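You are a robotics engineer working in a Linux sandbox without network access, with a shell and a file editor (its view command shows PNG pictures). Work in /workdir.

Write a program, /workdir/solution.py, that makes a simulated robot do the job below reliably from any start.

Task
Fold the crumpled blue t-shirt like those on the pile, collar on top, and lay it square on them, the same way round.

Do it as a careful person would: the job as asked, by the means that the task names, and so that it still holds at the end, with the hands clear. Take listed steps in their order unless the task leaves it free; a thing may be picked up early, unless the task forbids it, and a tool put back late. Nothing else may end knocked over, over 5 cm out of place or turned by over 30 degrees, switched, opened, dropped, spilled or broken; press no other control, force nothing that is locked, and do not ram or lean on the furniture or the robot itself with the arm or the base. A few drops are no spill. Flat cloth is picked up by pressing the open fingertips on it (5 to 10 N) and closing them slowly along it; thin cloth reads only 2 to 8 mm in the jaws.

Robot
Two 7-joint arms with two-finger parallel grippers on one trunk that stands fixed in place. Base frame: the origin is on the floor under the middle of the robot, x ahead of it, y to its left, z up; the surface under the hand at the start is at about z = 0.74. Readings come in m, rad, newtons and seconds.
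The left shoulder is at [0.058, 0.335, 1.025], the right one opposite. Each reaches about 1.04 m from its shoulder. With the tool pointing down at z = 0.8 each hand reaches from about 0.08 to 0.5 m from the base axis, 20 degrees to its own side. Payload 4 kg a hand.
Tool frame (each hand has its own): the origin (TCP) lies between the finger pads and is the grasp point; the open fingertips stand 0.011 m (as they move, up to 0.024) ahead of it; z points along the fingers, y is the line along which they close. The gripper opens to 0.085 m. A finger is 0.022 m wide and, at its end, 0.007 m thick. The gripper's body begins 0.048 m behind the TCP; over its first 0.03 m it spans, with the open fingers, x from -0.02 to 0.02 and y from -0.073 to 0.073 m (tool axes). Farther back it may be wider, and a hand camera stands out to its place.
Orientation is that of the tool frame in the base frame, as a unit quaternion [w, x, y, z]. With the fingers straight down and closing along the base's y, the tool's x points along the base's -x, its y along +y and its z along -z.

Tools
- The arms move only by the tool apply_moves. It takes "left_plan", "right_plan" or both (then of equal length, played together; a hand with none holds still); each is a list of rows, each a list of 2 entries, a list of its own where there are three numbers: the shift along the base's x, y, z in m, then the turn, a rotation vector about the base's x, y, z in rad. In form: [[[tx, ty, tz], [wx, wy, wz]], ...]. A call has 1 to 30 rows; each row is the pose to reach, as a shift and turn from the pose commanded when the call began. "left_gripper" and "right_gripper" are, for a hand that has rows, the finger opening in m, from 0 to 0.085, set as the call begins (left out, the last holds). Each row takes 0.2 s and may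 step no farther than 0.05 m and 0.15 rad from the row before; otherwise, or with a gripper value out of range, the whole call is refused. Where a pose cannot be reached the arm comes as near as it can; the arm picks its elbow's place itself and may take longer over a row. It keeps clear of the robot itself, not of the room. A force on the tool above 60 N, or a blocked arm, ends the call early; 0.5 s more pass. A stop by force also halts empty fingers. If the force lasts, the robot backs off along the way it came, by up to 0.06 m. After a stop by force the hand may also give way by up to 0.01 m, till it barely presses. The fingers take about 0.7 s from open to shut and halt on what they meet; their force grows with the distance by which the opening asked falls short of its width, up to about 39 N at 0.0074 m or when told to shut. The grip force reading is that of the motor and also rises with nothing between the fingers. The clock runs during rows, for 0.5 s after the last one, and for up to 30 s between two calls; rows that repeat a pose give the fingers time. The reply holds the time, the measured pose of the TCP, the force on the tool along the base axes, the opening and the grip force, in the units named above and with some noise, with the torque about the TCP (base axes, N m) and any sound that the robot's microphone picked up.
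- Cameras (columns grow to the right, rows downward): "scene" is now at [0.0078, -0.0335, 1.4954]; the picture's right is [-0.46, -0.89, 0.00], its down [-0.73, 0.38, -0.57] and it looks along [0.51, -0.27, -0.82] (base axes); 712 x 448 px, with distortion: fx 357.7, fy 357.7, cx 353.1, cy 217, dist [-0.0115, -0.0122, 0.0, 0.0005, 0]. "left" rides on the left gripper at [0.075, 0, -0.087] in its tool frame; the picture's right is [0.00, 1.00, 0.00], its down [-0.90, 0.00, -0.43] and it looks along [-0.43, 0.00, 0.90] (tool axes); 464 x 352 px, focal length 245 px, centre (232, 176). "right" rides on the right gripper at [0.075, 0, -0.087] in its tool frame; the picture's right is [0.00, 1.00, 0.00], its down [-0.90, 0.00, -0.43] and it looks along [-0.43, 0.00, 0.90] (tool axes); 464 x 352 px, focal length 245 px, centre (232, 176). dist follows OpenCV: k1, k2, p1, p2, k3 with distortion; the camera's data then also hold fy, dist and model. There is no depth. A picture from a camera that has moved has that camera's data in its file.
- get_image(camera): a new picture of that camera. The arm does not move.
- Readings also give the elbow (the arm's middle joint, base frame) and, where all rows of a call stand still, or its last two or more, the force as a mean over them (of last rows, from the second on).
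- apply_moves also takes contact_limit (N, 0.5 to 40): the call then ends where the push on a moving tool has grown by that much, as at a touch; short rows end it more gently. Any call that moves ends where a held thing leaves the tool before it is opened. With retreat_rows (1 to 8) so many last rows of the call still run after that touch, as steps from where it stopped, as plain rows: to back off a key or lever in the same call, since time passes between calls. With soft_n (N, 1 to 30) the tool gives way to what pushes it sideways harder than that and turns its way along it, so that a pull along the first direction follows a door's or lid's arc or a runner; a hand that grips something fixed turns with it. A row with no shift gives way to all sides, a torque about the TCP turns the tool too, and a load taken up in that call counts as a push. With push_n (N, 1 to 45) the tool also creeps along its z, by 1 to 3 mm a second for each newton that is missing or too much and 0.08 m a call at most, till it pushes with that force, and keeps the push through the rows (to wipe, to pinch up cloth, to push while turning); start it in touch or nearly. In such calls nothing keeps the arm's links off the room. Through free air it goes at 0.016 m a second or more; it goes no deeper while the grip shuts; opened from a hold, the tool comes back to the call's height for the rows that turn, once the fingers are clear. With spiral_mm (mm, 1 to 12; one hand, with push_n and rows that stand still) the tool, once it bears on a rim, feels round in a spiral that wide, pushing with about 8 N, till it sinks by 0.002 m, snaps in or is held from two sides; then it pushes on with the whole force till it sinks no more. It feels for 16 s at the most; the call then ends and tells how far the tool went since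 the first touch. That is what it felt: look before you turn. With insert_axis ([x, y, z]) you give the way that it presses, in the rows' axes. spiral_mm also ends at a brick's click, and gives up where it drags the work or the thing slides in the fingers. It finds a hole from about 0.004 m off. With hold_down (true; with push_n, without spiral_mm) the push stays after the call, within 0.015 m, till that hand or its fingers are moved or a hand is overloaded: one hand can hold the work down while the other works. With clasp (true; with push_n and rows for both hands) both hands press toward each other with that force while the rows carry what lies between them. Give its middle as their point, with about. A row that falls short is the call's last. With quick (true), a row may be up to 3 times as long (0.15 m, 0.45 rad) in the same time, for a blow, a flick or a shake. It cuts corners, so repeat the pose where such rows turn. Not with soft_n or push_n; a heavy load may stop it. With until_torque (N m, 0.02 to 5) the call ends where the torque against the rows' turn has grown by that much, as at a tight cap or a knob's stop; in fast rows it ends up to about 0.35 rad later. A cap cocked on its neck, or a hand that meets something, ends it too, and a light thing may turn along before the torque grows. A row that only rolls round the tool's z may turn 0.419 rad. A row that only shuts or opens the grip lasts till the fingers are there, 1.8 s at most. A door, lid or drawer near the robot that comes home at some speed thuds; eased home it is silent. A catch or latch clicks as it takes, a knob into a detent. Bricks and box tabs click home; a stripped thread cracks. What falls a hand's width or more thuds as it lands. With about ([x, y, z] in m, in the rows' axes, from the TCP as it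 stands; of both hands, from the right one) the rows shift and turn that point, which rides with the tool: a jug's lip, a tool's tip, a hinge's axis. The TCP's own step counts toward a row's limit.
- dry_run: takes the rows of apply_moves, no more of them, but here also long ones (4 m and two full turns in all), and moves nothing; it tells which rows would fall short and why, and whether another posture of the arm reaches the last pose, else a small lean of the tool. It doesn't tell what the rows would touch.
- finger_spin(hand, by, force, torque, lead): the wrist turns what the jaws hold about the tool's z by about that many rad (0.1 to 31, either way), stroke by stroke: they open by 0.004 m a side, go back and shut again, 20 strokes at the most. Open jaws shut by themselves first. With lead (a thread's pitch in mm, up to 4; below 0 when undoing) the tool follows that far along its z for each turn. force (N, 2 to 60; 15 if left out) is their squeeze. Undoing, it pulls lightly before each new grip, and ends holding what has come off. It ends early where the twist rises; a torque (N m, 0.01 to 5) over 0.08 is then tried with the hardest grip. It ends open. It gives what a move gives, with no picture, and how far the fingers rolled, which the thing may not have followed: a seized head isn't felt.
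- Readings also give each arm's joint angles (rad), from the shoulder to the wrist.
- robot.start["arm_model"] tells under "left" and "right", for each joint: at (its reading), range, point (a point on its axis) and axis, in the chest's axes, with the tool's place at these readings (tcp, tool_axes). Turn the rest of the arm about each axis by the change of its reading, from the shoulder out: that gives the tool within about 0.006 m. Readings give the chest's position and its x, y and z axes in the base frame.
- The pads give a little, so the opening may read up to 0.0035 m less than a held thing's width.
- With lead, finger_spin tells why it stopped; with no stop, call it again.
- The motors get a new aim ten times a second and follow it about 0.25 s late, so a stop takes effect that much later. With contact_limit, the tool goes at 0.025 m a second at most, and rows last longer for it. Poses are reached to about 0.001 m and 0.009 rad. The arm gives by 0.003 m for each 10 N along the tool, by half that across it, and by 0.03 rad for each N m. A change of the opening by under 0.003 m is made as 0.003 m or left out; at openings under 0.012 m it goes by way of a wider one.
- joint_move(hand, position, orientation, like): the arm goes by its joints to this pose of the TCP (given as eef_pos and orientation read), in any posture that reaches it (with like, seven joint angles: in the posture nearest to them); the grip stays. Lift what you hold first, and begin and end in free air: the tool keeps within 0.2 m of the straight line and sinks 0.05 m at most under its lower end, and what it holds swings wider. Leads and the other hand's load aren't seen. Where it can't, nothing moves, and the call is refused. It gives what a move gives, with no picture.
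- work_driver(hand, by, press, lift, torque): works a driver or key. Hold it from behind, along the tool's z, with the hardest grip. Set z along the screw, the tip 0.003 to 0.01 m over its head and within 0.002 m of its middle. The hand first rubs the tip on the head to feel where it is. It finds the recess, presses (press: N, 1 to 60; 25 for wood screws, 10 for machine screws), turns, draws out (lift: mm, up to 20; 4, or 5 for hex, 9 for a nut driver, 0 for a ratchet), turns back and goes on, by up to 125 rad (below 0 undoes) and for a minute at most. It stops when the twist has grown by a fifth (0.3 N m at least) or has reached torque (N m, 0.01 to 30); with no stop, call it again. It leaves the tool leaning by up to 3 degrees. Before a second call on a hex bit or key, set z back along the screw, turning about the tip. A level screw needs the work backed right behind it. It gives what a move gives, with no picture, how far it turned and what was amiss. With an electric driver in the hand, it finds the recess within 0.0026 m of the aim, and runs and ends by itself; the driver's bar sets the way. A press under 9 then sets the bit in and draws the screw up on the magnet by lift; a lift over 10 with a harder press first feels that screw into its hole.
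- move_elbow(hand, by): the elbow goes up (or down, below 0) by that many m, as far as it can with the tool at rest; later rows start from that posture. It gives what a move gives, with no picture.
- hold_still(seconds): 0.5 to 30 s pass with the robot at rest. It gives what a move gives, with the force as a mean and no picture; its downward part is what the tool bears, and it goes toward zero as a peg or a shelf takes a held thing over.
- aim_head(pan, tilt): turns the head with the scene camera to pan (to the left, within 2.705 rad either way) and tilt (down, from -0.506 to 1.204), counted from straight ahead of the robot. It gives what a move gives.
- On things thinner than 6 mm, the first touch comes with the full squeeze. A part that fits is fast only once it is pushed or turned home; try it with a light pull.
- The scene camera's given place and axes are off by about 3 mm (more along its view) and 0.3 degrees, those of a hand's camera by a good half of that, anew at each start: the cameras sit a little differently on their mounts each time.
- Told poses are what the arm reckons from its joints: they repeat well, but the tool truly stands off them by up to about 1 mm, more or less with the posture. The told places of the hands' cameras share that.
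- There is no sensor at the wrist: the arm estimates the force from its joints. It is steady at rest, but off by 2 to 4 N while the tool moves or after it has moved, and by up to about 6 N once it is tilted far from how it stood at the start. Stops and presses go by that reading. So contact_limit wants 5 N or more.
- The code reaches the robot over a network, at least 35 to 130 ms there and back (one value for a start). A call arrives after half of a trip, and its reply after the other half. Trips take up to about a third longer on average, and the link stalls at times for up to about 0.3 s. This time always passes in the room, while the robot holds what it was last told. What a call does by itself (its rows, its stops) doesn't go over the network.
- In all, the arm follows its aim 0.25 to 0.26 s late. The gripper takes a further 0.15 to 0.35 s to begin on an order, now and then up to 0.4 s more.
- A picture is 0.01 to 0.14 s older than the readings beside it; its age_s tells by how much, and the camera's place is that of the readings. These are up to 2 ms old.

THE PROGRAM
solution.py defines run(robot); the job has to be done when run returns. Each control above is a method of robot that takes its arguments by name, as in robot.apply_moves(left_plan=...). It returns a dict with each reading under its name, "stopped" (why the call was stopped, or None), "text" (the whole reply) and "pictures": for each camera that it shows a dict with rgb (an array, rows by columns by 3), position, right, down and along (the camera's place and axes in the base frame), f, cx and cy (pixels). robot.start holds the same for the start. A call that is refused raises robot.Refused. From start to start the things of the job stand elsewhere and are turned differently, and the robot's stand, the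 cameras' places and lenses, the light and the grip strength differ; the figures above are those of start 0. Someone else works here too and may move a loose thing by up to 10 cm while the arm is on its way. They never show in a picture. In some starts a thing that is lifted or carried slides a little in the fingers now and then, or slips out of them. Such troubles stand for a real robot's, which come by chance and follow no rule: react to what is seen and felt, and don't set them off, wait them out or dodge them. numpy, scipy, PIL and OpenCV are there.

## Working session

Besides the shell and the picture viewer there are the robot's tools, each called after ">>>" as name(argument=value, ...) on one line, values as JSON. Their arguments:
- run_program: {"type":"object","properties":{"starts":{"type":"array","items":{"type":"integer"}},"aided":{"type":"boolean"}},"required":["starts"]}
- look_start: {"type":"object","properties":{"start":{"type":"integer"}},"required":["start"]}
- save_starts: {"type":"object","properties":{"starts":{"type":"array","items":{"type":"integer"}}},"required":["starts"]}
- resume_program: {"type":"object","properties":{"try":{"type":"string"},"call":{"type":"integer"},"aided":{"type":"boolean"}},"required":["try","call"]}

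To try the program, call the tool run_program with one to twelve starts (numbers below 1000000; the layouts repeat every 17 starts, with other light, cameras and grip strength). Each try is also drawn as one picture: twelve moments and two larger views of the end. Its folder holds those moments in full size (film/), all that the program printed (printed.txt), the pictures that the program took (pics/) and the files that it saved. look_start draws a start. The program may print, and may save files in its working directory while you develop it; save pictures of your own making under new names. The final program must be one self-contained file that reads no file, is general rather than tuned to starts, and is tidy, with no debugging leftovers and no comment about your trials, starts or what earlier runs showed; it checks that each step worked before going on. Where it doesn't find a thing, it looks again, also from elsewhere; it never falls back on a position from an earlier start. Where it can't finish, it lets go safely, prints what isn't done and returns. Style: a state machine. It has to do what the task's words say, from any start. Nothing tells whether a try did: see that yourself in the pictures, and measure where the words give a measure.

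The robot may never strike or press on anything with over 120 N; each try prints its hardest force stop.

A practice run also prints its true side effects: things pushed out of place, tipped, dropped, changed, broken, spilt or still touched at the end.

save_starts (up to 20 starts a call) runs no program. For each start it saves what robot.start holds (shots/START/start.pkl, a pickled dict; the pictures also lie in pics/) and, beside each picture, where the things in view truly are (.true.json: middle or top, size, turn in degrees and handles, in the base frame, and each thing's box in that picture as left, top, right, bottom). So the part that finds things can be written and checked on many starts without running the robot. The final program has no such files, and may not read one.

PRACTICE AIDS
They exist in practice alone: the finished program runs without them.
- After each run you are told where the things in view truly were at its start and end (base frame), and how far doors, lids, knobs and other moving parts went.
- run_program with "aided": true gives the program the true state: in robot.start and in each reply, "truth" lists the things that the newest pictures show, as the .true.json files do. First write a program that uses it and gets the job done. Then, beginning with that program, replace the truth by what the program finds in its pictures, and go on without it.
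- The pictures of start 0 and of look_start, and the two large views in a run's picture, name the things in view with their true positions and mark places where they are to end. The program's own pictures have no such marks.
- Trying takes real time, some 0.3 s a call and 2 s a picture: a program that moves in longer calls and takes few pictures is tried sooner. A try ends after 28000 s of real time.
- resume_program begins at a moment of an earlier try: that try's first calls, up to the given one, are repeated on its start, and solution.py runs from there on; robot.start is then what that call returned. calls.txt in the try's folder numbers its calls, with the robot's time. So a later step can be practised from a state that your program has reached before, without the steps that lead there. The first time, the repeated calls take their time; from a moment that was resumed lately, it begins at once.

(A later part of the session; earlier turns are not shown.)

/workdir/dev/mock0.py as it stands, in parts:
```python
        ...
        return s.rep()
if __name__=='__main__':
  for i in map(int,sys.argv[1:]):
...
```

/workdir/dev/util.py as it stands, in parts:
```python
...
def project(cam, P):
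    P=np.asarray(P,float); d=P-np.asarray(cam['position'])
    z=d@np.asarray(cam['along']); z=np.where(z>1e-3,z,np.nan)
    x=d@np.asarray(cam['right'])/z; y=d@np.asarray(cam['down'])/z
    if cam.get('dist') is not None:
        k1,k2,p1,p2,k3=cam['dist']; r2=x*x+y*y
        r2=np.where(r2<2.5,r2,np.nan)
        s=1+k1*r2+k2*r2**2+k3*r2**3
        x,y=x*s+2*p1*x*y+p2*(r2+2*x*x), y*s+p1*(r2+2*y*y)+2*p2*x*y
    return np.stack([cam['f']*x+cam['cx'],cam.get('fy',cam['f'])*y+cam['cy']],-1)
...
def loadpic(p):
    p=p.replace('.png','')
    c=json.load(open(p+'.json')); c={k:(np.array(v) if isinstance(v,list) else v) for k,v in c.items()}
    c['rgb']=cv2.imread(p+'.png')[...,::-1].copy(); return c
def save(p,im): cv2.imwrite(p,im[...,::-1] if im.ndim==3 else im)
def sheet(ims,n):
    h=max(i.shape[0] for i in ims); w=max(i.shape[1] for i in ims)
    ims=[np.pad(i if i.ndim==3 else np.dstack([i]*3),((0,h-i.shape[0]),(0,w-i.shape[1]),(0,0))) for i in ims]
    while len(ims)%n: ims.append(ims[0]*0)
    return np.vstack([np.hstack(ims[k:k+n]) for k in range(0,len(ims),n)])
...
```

View /tmp/t.png

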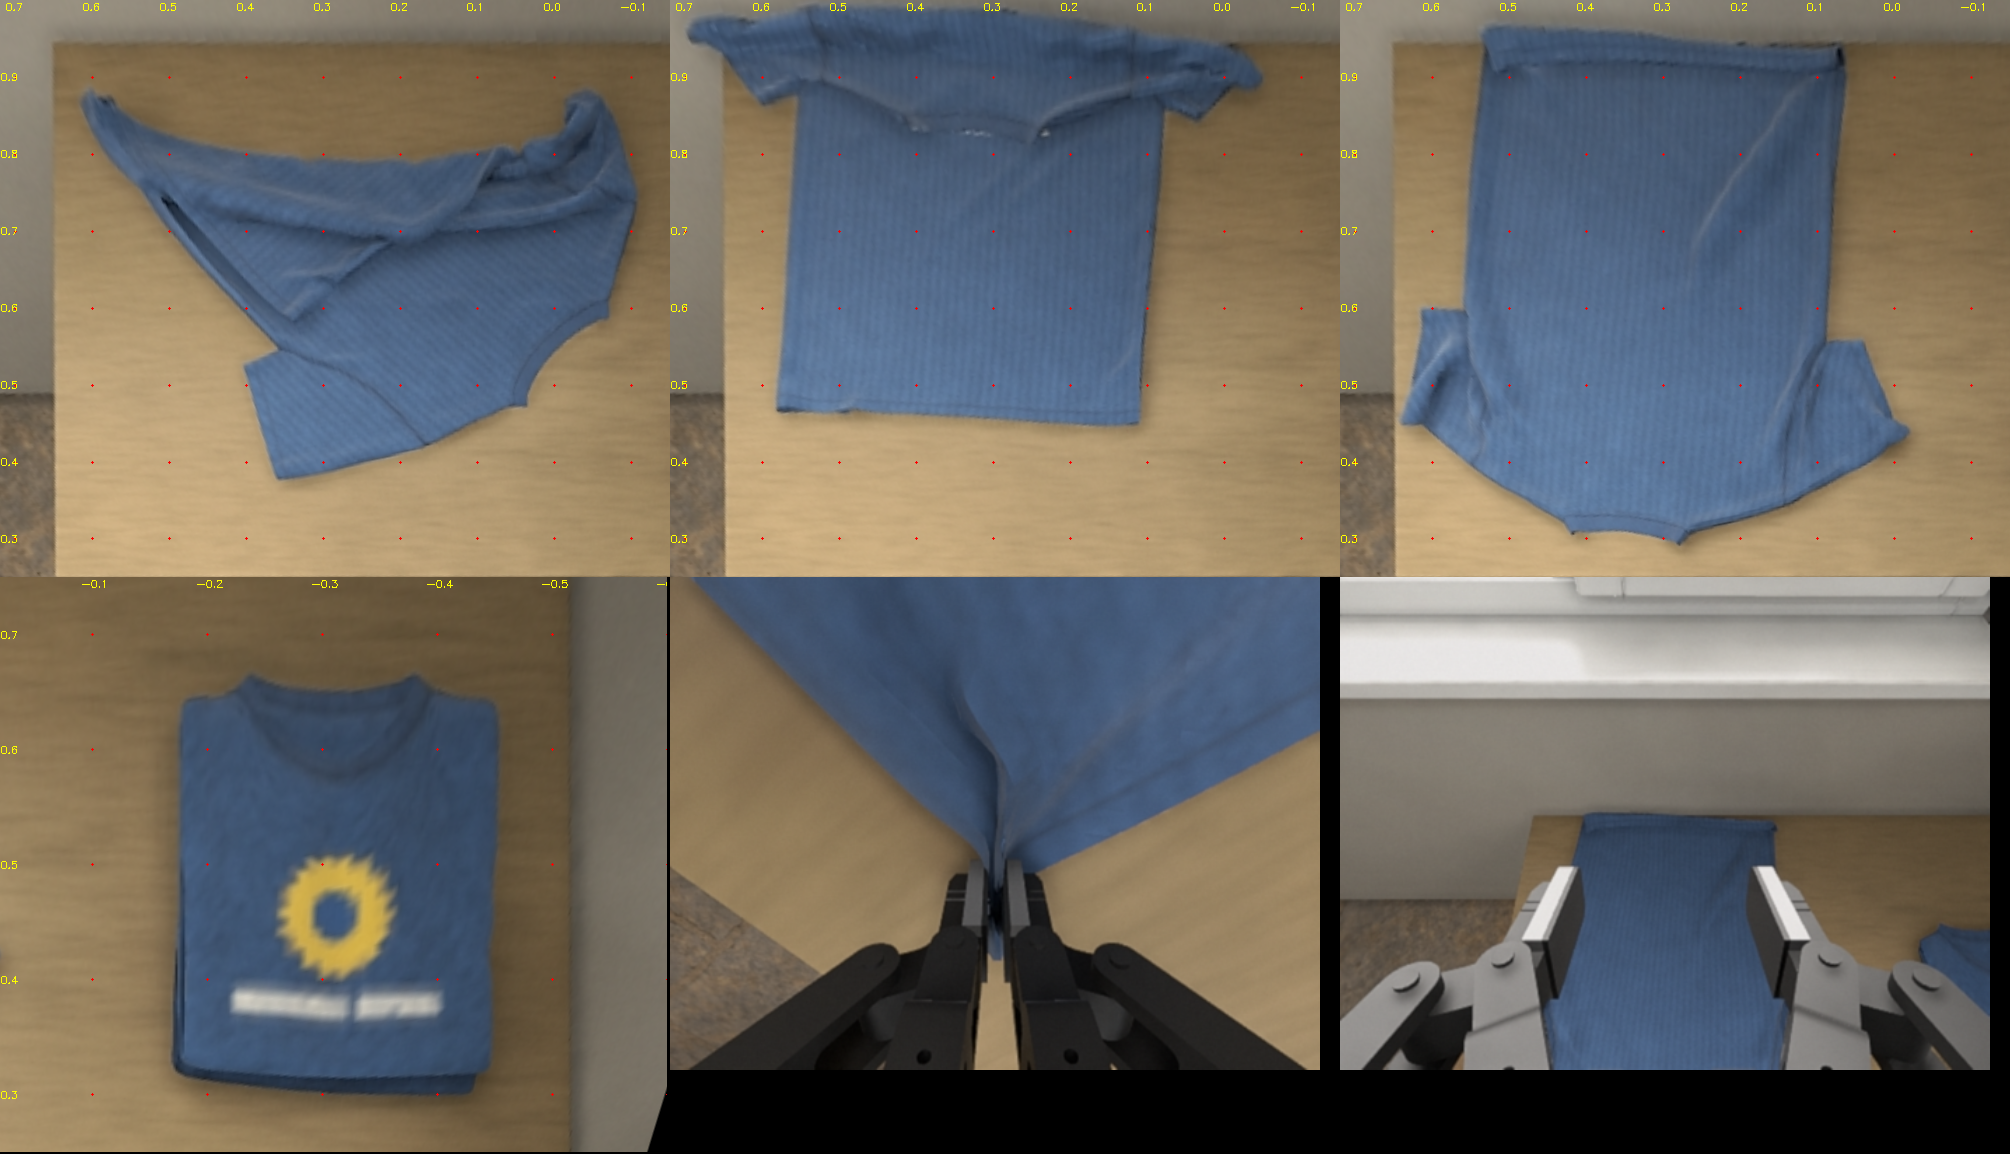

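```bash
mkdir -p /workdir/src; cd /workdir/src; cat > 1_head.py <<'E'
"""Fold the crumpled t-shirt like those on the pile and lay it square on them."""
import cv2
import numpy as np
from scipy.ndimage import binary_fill_holes, map_coordinates
from scipy.optimize import least_squares
from scipy.spatial.transform import Rotation, Slerp

HANDS = ("left", "right")
SIDE = {"left": 1, "right": -1}
OTHER = {"left": "right", "right": "left"}
rad = np.radians

# The flat shirt: (sideways from its middle line, up from its hem), in m.
HEM = np.array([0.235, 0.0])
ARMPIT = np.array([0.237, 0.405])
CUFF = np.array([0.290, 0.385])
TIP = np.array([0.367, 0.515])
SHOULDER = np.array([0.200, 0.625])
COLLAR = np.array([0.078, 0.686])
HALF_OUTLINE = np.array([HEM, ARMPIT, CUFF, TIP, SHOULDER, [0.095, 0.668], COLLAR, [0.03, 0.670]])
OUTLINE = np.vstack([HALF_OUTLINE, HALF_OUTLINE[::-1] * [-1, 1]])
LENGTH = COLLAR[1]


def unit(v):
    return np.asarray(v, float) / max(np.linalg.norm(v), 1e-9)


def heading(v):
    return np.arctan2(v[1], v[0])


def direction(angle):
    return np.array([np.cos(angle), np.sin(angle)])


def wrap(angle, period=2 * np.pi):
    return (angle + period / 2) % period - period / 2


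class Frame:
    """A place and a heading in a plane. Its own coordinates are (to the right, ahead)."""

    def __init__(self, origin, angle):
        self.origin, self.angle = np.array(origin, float), angle
        self.ahead = direction(angle)
        self.right = direction(angle - np.pi / 2)

    def out(self, points):
        return self.origin + np.asarray(points) @ np.array([self.right, self.ahead])

    def into(self, points):
        return (np.asarray(points) - self.origin) @ np.array([self.right, self.ahead]).T


class Box(Frame):
    """A rectangle about its middle; size is (width, length)."""

    def __init__(self, origin, angle, size):
        super().__init__(origin, angle)
        self.size = np.array(size, float)

    def corners(self, margin=0.0):
        return self.out(np.array([[-1, -1], [1, -1], [1, 1], [-1, 1]]) * (self.size / 2 + margin))

    def beyond(self, points):
        """How far points lie outside the rectangle (below zero inside)."""
        return (np.abs(self.into(points)) - self.size / 2).max(axis=-1)


E
cat > 2_see.py <<'E'
# ---------------------------------------------------------------- seeing

def project(camera, points):
    """Pixel columns and rows of points; far outside the picture for those that it cannot show."""
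    d = np.asarray(points, float) - camera["position"]
    depth = np.maximum(d @ camera["along"], 1e-3)
    x, y = d @ camera["right"] / depth, d @ camera["down"] / depth
    if camera.get("dist") is not None:
        k1, k2, p1, p2, k3 = camera["dist"]
        x, y = np.clip(x, -20, 20), np.clip(y, -20, 20)
        r2 = np.minimum(x * x + y * y, 2.5)
        gain = 1 + k1 * r2 + k2 * r2 ** 2 + k3 * r2 ** 3
        x, y = (x * gain + 2 * p1 * x * y + p2 * (r2 + 2 * x * x),
                y * gain + 2 * p2 * x * y + p1 * (r2 + 2 * y * y))
    return np.stack([camera["f"] * x + camera["cx"], camera.get("fy", camera["f"]) * y + camera["cy"]], -1)


def blueness(rgb):
    smooth = cv2.GaussianBlur(rgb.astype(np.float32), (0, 0), 0.7)
    red, blue = smooth[..., 0], smooth[..., 2]
    return (blue - red) / (blue + red + 10)


BLUE = 0.13


def disc(radius):
    return cv2.getStructuringElement(cv2.MORPH_ELLIPSE, (2 * radius + 1,) * 2)


def grown(mask, radius):
    return cv2.dilate(mask.astype(np.uint8), disc(radius)) > 0


def blobs(mask, least=1):
    """Connected parts of a mask, the largest first."""
    count, labels, stats, _ = cv2.connectedComponentsWithStats(mask.astype(np.uint8))
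    order = sorted(range(1, count), key=lambda i: -stats[i, cv2.CC_STAT_AREA])
    return [labels == i for i in order if stats[i, cv2.CC_STAT_AREA] >= least]


class View:
    """A picture laid out on a plane: where it shows cloth, where print, and where it tells nothing."""

    STEP = 0.0025

    def __init__(self, camera, hidden, low, high, place):
        self.low = np.array(low, float)
        a, b = np.meshgrid(*(np.arange(*span, self.STEP) for span in zip(low, high)), indexing="ij")
        pixels = project(camera, np.stack(np.broadcast_arrays(*place(a, b)), -1)).astype(np.float32)
        self.rgb = cv2.remap(camera["rgb"], pixels, None, cv2.INTER_LINEAR)
        self.known = cv2.remap((~hidden).astype(np.float32), pixels, None, cv2.INTER_LINEAR) > 0.99
        blue = cv2.remap(blueness(camera["rgb"]), pixels, None, cv2.INTER_LINEAR) > BLUE
        self.blue = (cv2.medianBlur(blue.astype(np.uint8), 3) > 0) & self.known
        self.cloth = binary_fill_holes(self.blue)

    def keep_largest(self):
        parts = blobs(self.cloth, 200)
        self.cloth = parts[0] if parts else np.zeros_like(self.cloth)
        return self

    def points(self, mask):
        return np.argwhere(mask) * self.STEP + self.low

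    def area(self, mask):
        return np.count_nonzero(mask) * self.STEP ** 2

    def polygon(self, corners):
        cells = (np.asarray(corners) - self.low)[:, ::-1] / self.STEP
        mask = np.zeros(self.cloth.shape, np.uint8)
        return cv2.fillPoly(mask, [np.round(cells * 8).astype(np.int32)], 1, shift=3) > 0

    def edge(self):
        """Points of the cloth's outline, without those where something hides it."""
        return self.points(self.cloth & grown(~self.cloth, 1) & ~grown(~self.known, 2))

    def printed(self):
        """The bright print within the cloth."""
        plain = self.blue & self.cloth
        if not plain.any():
            return plain
        return self.cloth & self.known & ~self.blue & (self.rgb[..., 0] > 1.6 * np.median(self.rgb[plain][:, 0]))


def find_table(view):
    """Near, far, right and left edge of the table top: the strongest straight borders round the cloth."""
    light = np.log(cv2.GaussianBlur(view.rgb.astype(np.float32), (0, 0), 1.2) + 10)
    usable = ~grown(view.cloth | ~view.known, 5)
    steps = [np.minimum(np.abs(np.gradient(light, axis=i)).sum(2), 0.12) * usable for i in (0, 1)]
    depth, width = (round(size / view.STEP) for size in TABLE_SIZE)
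    across, along = np.cumsum(steps[0], 1), np.cumsum(steps[1], 0)
    across, along = across[:, width:] - across[:, :-width], along[depth:] - along[:-depth]
    score = across[depth:] + across[:-depth] + along[:, width:] + along[:, :-width]
    total = cv2.integral(view.cloth.astype(np.uint8))[:-1, :-1]
    covered = total[depth:, width:] - total[:-depth, width:] - total[depth:, :-width] + total[:-depth, :-width]
    score[covered < 0.9 * covered.max()] = 0
    near, right = view.low + view.STEP * np.array(np.unravel_index(score.argmax(), score.shape))
    return near, near + TABLE_SIZE[0], right, right + TABLE_SIZE[1]


TABLE_SIZE = (0.70, 1.20)


def fit_box(edge, guess, tolerance=0.004):
    """The rectangle that most of an outline follows."""
    def misfit(p):
        return np.r_[Box(p[:2], p[2], p[3:]).beyond(edge), 0.05 * (p[3:] - guess.size)]

    p = np.r_[guess.origin, guess.angle, guess.size]
    for scale in (3 * tolerance, tolerance):
        p = least_squares(misfit, p, loss="cauchy", f_scale=scale, x_scale=[1, 1, 5, 1, 1]).x
    return Box(p[:2], p[2], p[3:])


def bounding_box(points, angle):
    """The smallest rectangle round points, headed as nearly along the angle as it can be."""
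    turn = rad(cv2.minAreaRect(points.astype(np.float32) * 1000)[2])
    frame = Frame([0, 0], angle + wrap(turn - angle, np.pi / 2))
    own = frame.into(points)
    return Box(frame.out((own.min(0) + own.max(0)) / 2), frame.angle, np.ptp(own, axis=0))


def find_prints(view):
    """Frames of the whole prints in view: at the round badge, headed from the lettering to the collar."""
    printed = view.printed()
    found = []
    for part in blobs(printed, 0.003 / view.STEP ** 2):
        badge = view.points(part)
        spread = np.sqrt(np.linalg.eigvalsh(np.cov(badge.T)))
        letters = view.points(printed & ~part) - badge.mean(0)
        letters = letters[np.linalg.norm(letters, axis=1) < 5 * spread[1]]
        if spread[0] > 0.7 * spread[1] and len(letters) > 0.1 * len(badge):
            across = np.linalg.eigh(np.cov(letters.T))[1][:, 0]
            found.append(Frame(badge.mean(0), heading(-across * np.sign(across @ letters.mean(0)))))
    return found


def outline_distance_map(step=0.002, low=(-0.8, -0.45), cells=800):
    """A function that gives how far points lie inside the flat shirt's outline."""
    inside = np.zeros((cells, cells), np.uint8)
    cv2.fillPoly(inside, [np.round((OUTLINE - low)[:, ::-1] / step).astype(np.int32)], 1)
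    depth = step * (cv2.distanceTransform(inside, cv2.DIST_L2, 5) - cv2.distanceTransform(1 - inside, cv2.DIST_L2, 5))
    return lambda points: map_coordinates(depth, np.moveaxis((points - low) / step, -1, 0), order=1, mode="nearest")


depth_in_shirt = outline_distance_map()


def fit_shirt(view, angles):
    """Lay the flat shirt's outline on the cloth. Returns its frame and the length of outline that agrees."""
    edge = view.edge()
    if len(edge) < 50:
        return Frame(view.low, angles[0]), 0.0
    coarse, reach = 4, 48
    step, middle = coarse * view.STEP, np.array([0, LENGTH / 2])

    def shrunk(image):
        small = cv2.blur(image.astype(np.float32), (coarse + 1,) * 2)[::coarse, ::coarse]
        return np.pad(small, 2 * reach)

    cloth, signed = shrunk(view.cloth), shrunk((2.0 * view.cloth - 1) * view.known)
    cells = np.moveaxis(np.mgrid[-reach:reach + 1, -reach:reach + 1], 0, -1) * step
    best = (-np.inf, None)
    for angle in angles:
        depth = depth_in_shirt(Frame([0, 0], angle).into(cells) + middle)
        border = (depth / 0.015 * np.exp(-np.abs(depth) / 0.015)).astype(np.float32)
        score = (cv2.matchTemplate(signed, border, cv2.TM_CCORR)
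                 + 0.3 * cv2.matchTemplate(cloth, (depth > 0).astype(np.float32), cv2.TM_CCORR))
        if score.max() > best[0]:
            at = view.low + step * (np.array(np.unravel_index(score.argmax(), score.shape)) - reach)
            best = (score.max(), Frame(Frame(at, angle).out(-middle), angle))
    frame = refine_shirt(edge, best[1])
    return frame, view.STEP * np.count_nonzero(np.abs(depth_in_shirt(frame.into(edge))) < 0.012)


def refine_shirt(edge, frame):
    p = least_squares(lambda p: depth_in_shirt(Frame(p[:2], p[2]).into(edge)), np.r_[frame.origin, frame.angle],
                      loss="cauchy", f_scale=0.006, x_scale=[1, 1, 3], diff_step=1e-3).x
    return Frame(p[:2], p[2])


E
cd ../dev; cat > t1.py <<'E'
from util import *
import glob,time
exec(open('../src/1_head.py').read()+open('../src/2_see.py').read())
def draw(v,polys=[],pts=[]):
    im=v.rgb.copy(); im[~v.known]//=2
    im[v.cloth&grown(~v.cloth,1)]=(0,255,0); 
    for P in polys: cv2.polylines(im,[np.round((np.asarray(P)-v.low)[:,::-1]/v.STEP).astype(np.int32)],True,(255,0,0),1)
    for p in pts: cv2.circle(im,tuple(np.round((p[:2]-v.low)[::-1]/v.STEP).astype(int).tolist()),3,(255,0,255),-1)
    return im[::-1,::-1].copy()
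if __name__=='__main__':
  ims=[]
  for d in sorted(glob.glob('../runs/004*')):
    c=loadpic(sorted(glob.glob(d+'/pics/*scene.png'))[1]); i=int(d.split('start')[1])
    v=View(c,np.zeros(c['rgb'].shape[:2],bool),(0.1,-1.25),(1.25,0.95),lambda a,b:(a,b,0.74))
    T=find_table(v); bl=blueness(c['rgb']); 
    v=View(c,np.zeros(c['rgb'].shape[:2],bool),(T[0]-.05,T[2]-.05),(T[1],T[3]+.05),lambda a,b:(a,b,0.772))
    pr=find_prints(v); polys=[]
    for f in pr:
        g=Box(f.out([0,0.03]),f.angle,[0.28,0.34]); e=v.edge(); b=fit_box(e[np.abs(g.beyond(e))<0.04],g); polys.append(b.corners())
        tr=[t for t in json.load(open(f'../shots/{i}/pics/000_right.true.json'))['things']+json.load(open(f'../shots/{i}/pics/000_scene.true.json'))['things'] if 'folded' in t['name'] and t['centre'][2]>0.76][0]
        F=Frame(tr['centre'][:2],rad(tr['yaw']+90))
        print(i,np.round(T,3),'blue',np.percentile(bl[bl>0.13],[10,50]).round(2),'n(.08-.13)',((bl>.08)&(bl<.13)).sum(),'print',F.into(f.origin).round(3),np.degrees(f.angle-F.angle).round(1),'box',F.into(b.origin).round(3),np.degrees(b.angle-F.angle).round(1),b.size.round(3))
    ims.append(draw(v,polys))
  ims=ims[5:6]+ims[7:8]+ims[10:12]
  d='../runs/004_start6/pics/'
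  for f in ['045','065','085']:
    c=loadpic(d+f+'_scene'); v=View(c,np.zeros(c['rgb'].shape[:2],bool),(0.2,-0.15),(1,0.75),lambda a,b:(a,b,0.743)).keep_largest()
    t=time.time(); F,s=fit_shirt(v,rad(np.arange(0,360,8))); print(f,s,time.time()-t); ims.append(draw(v,[F.out(OUTLINE)]))
  c=loadpic(d+'037_scene'); v=View(c,np.zeros(c['rgb'].shape[:2],bool),(0.75,-0.15),(1.4,0.75),lambda a,b:(0.5,b,a)).keep_largest()
  for A in (np.arange(-160,-100,6),np.arange(100,160,6)):
    F,s=fit_shirt(v,rad(A)); print(s,np.degrees(F.angle)); ims.append(draw(v,[F.out(OUTLINE)]))
  save('/tmp/t.png',sheet(ims,3))
E
python3 t1.py
```

```text
0 [ 0.332  1.032 -0.642  0.558] blue [0.18 0.23] n(.08-.13) 697 print [-0.01  -0.051] -1.1 box [-0.014 -0.03 ] -2.4 [0.271 0.338]
1 [ 0.192  0.892 -0.605  0.595] blue [0.18 0.23] n(.08-.13) 597 print [ 0.004 -0.045] -0.7 box [ 0.002 -0.023] -1.5 [0.271 0.337]
11 [ 0.298  0.997 -0.893  0.307] blue [0.15 0.19] n(.08-.13) 1051 print [-0.007 -0.039] 0.0 box [-0.013 -0.021] -1.4 [0.273 0.33 ]
12 [ 0.243  0.942 -0.64   0.56 ] blue [0.21 0.26] n(.08-.13) 516 print [-0.01  -0.042] 0.5 box [-0.012 -0.024] -0.5 [0.269 0.339]
14 [ 0.33   1.03  -0.847  0.353] blue [0.19 0.25] n(.08-.13) 474 print [-0.005 -0.05 ] -0.4 box [-0.007 -0.032] -1.2 [0.271 0.339]
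15 [ 0.4    1.1   -0.598  0.602] blue [0.19 0.25] n(.08-.13) 506 print [-0.002 -0.036] -0.1 box [-0.003 -0.019] -0.8 [0.27  0.341]
16 [ 0.195  0.895 -0.805  0.395] blue [0.16 0.21] n(.08-.13) 789 print [ 0.    -0.043] -0.1 box [-0.002 -0.022] -1.6 [0.271 0.336]
3 [ 0.402  1.102 -0.702  0.497] blue [0.18 0.24] n(.08-.13) 435 print [ 0.007 -0.032] -0.0 box [ 0.005 -0.018] -1.4 [0.272 0.345]
5 [ 0.252  0.952 -1.05   0.15 ] blue [0.16 0.19] n(.08-.13) 790 print [ 0.007 -0.038] -0.9 box [-0.002 -0.017] -2.2 [0.283 0.334]
6 [ 0.25   0.95  -0.548  0.652] blue [0.2  0.26] n(.08-.13) 747 print [ 0.    -0.037] -0.1 box [-0.    -0.016] -0.6 [0.27  0.342]Traceback (most recent call last):
  File "/workdir/dev/t1.py", line 20, in <module>
    tr=[t for t in json.load(open(f'../shots/{i}/pics/000_right.true.json'))['things']+json.load(open(f'../shots/{i}/pics/000_scene.true.json'))['things'] if 'folded' in t['name'] and t['centre'][2]>0.76][0]
       ~~~~~~~~~~~~~~~~~~~~~~~~~~~~~~~~~~~~~~~~~~~~~~~~~~~~~~~~~~~~~~~~~~~~~~~~~~~~~~~~~~~~~~~~~~~~~~~~~~~~~~~~~~~~~~~~~~~~~~~~~~~~~~~~~~~~~~~~~~~~~~~~~~~~~~~~~~~~~~~~~~~~~~~~~~~~~~~~~~~~~~~~~~~~~~~~~~~~~^^^
IndexError: list index out of range
```

View /tmp/t.png

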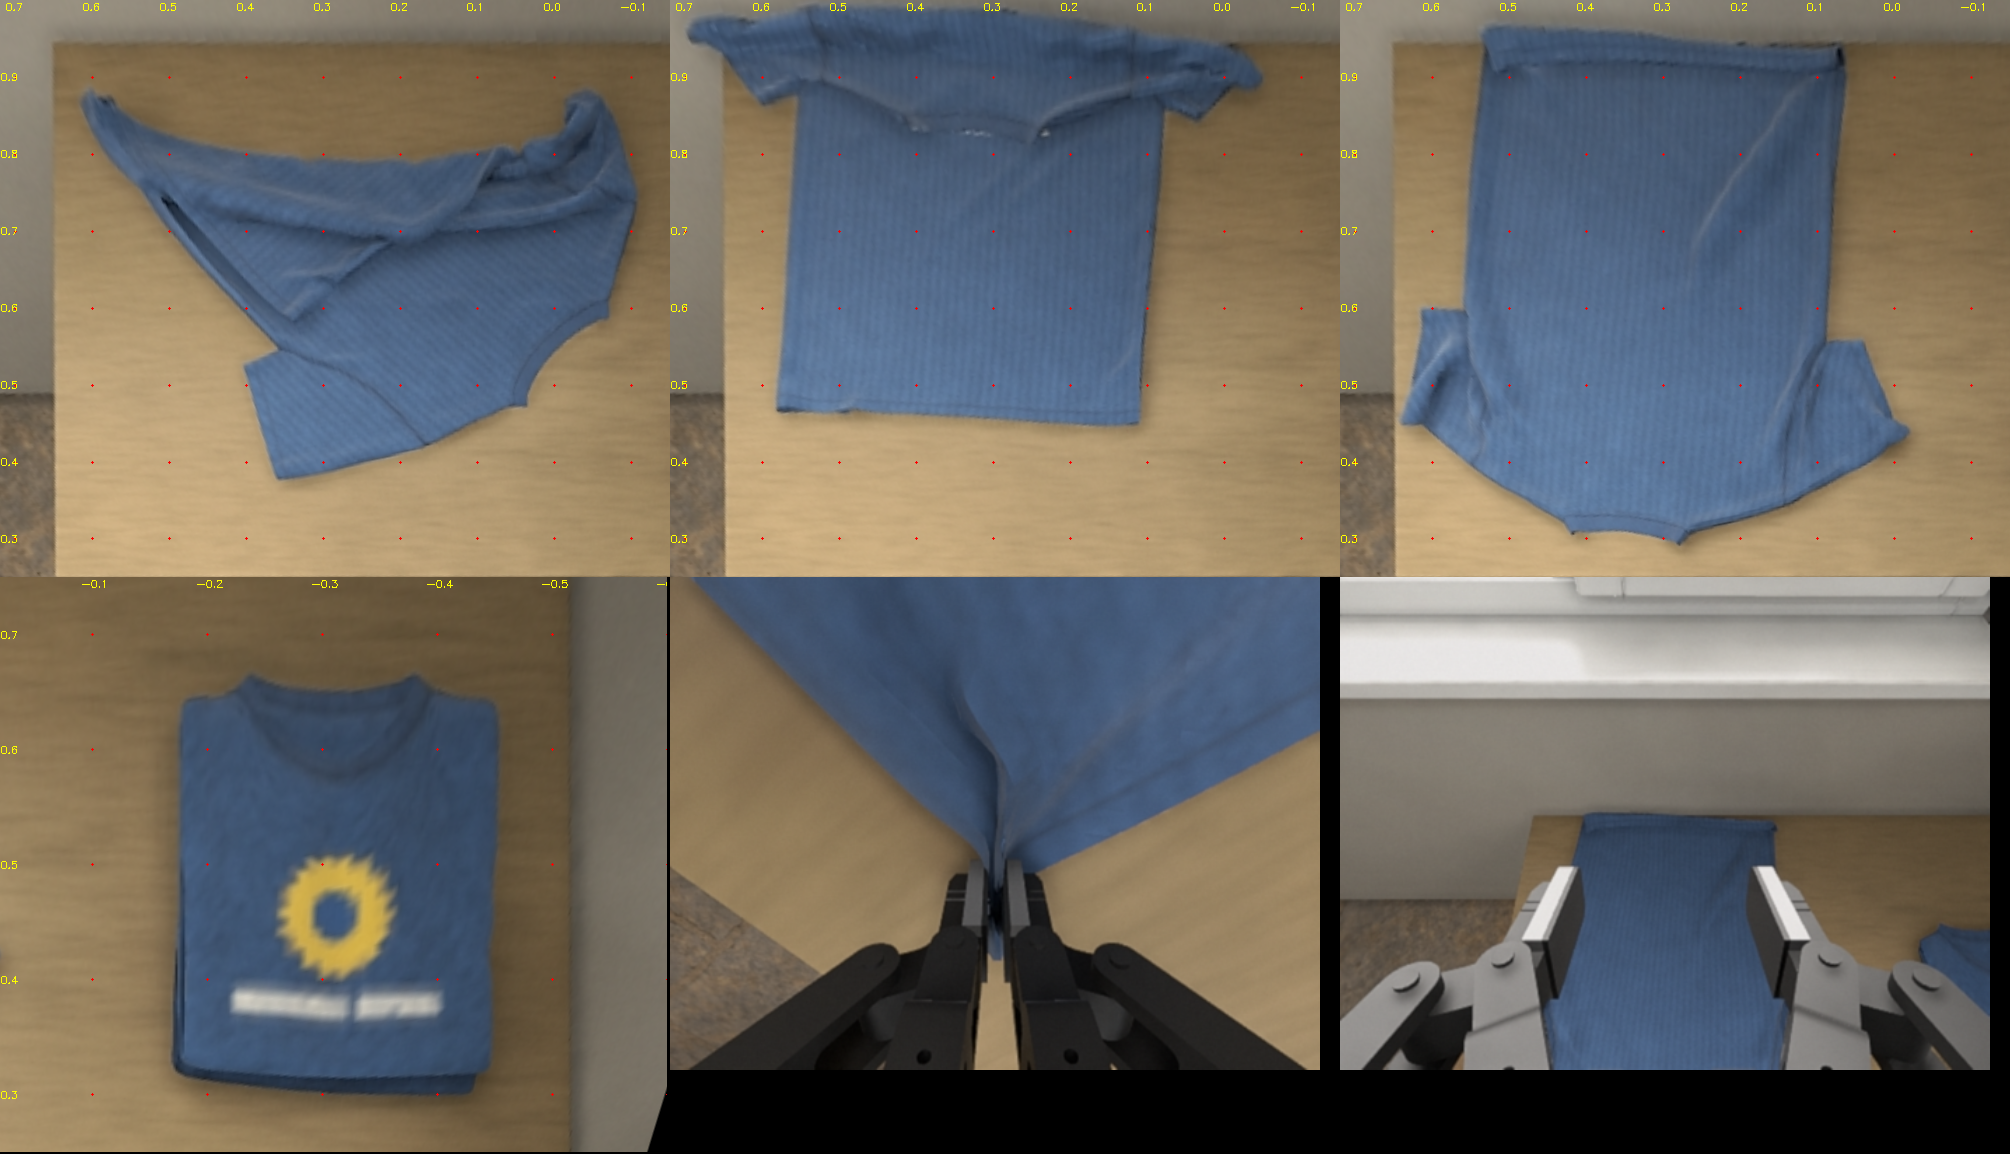

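```bash
cd /workdir; ls -la . dev src runs | head -120; cat src/1_head.py
```

```text
.:
total 48
drwxr-xr-x  8 agent agent  4096 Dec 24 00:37 .
drwxr-xr-x 22 root  root   4096 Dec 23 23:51 ..
drwxr-xr-x  2 agent agent  4096 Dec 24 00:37 dev
drwxr-xr-x  2 agent agent  4096 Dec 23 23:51 pics
drwxr-xr-x 21 agent agent  4096 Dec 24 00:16 runs
drwxr-xr-x 22 agent agent  4096 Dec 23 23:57 shots
-rw-r--r--  1 agent agent 13735 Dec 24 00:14 solution.py
drwxr-xr-x  2 agent agent  4096 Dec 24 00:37 src
drwxr-xr-x  3 agent agent  4096 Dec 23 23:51 start0

dev:
total 48
drwxr-xr-x 2 agent agent 4096 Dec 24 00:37 .
drwxr-xr-x 8 agent agent 4096 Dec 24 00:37 ..
-rw-r--r-- 1 agent agent  598 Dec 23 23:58 e1.py
-rw-r--r-- 1 agent agent  933 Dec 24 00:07 e2.py
-rw-r--r-- 1 agent agent 8894 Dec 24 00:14 e3.py
-rw-r--r-- 1 agent agent 1821 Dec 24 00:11 kin.py
-rw-r--r-- 1 agent agent 3020 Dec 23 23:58 lib0.py
-rw-r--r-- 1 agent agent 2159 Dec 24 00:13 mock0.py
-rw-r--r-- 1 agent agent 2324 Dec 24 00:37 t1.py
-rw-r--r-- 1 agent agent 2466 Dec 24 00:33 util.py

runs:
total 84
drwxr-xr-x 21 agent agent 4096 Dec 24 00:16 .
drwxr-xr-x  8 agent agent 4096 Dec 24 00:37 ..
drwxr-xr-x  4 agent agent 4096 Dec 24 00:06 002_start1
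drwxr-xr-x  4 agent agent 4096 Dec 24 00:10 003_start0
drwxr-xr-x  4 agent agent 4096 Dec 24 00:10 003_start1
drwxr-xr-x  4 agent agent 4096 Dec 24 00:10 003_start12
drwxr-xr-x  4 agent agent 4096 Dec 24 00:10 003_start2
drwxr-xr-x  4 agent agent 4096 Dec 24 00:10 003_start3
drwxr-xr-x  4 agent agent 4096 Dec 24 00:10 003_start6
drwxr-xr-x  4 agent agent 4096 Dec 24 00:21 004_start0
drwxr-xr-x  4 agent agent 4096 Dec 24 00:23 004_start1
drwxr-xr-x  4 agent agent 4096 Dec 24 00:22 004_start11
drwxr-xr-x  4 agent agent 4096 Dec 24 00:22 004_start12
drwxr-xr-x  4 agent agent 4096 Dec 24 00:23 004_start14
drwxr-xr-x  4 agent agent 4096 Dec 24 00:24 004_start15
drwxr-xr-x  4 agent agent 4096 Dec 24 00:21 004_start16
drwxr-xr-x  4 agent agent 4096 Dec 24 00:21 004_start3
drwxr-xr-x  4 agent agent 4096 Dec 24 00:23 004_start5
drwxr-xr-x  4 agent agent 4096 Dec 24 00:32 004_start6
drwxr-xr-x  4 agent agent 4096 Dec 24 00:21 004_start8
drwxr-xr-x  4 agent agent 4096 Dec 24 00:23 004_start9

src:
total 24
drwxr-xr-x 2 agent agent 4096 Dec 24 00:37 .
drwxr-xr-x 8 agent agent 4096 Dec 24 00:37 ..
-rw-r--r-- 1 agent agent 2196 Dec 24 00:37 1_head.py
-rw-r--r-- 1 agent agent 8282 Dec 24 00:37 2_see.py
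"""Fold the crumpled t-shirt like those on the pile and lay it square on them."""
import cv2
import numpy as np
from scipy.ndimage import binary_fill_holes, map_coordinates
from scipy.optimize import least_squares
from scipy.spatial.transform import Rotation, Slerp

HANDS = ("left", "right")
SIDE = {"left": 1, "right": -1}
OTHER = {"left": "right", "right": "left"}
rad = np.radians

# The flat shirt: (sideways from its middle line, up from its hem), in m.
HEM = np.array([0.235, 0.0])
ARMPIT = np.array([0.237, 0.405])
CUFF = np.array([0.290, 0.385])
TIP = np.array([0.367, 0.515])
SHOULDER = np.array([0.200, 0.625])
COLLAR = np.array([0.078, 0.686])
HALF_OUTLINE = np.array([HEM, ARMPIT, CUFF, TIP, SHOULDER, [0.095, 0.668], COLLAR, [0.03, 0.670]])
OUTLINE = np.vstack([HALF_OUTLINE, HALF_OUTLINE[::-1] * [-1, 1]])
LENGTH = COLLAR[1]


def unit(v):
    return np.asarray(v, float) / max(np.linalg.norm(v), 1e-9)


def heading(v):
    return np.arctan2(v[1], v[0])


def direction(angle):
    return np.array([np.cos(angle), np.sin(angle)])


def wrap(angle, period=2 * np.pi):
    return (angle + period / 2) % period - period / 2


class Frame:
    """A place and a heading in a plane. Its own coordinates are (to the right, ahead)."""

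    def __init__(self, origin, angle):
        self.origin, self.angle = np.array(origin, float), angle
        self.ahead = direction(angle)
        self.right = direction(angle - np.pi / 2)

    def out(self, points):
        return self.origin + np.asarray(points) @ np.array([self.right, self.ahead])

    def into(self, points):
        return (np.asarray(points) - self.origin) @ np.array([self.right, self.ahead]).T


class Box(Frame):
    """A rectangle about its middle; size is (width, length)."""

    def __init__(self, origin, angle, size):
        super().__init__(origin, angle)
        self.size = np.array(size, float)

    def corners(self, margin=0.0):
        return self.out(np.array([[-1, -1], [1, -1], [1, 1], [-1, 1]]) * (self.size / 2 + margin))

    def beyond(self, points):
        """How far points lie outside the rectangle (below zero inside)."""
        return (np.abs(self.into(points)) - self.size / 2).max(axis=-1)
```

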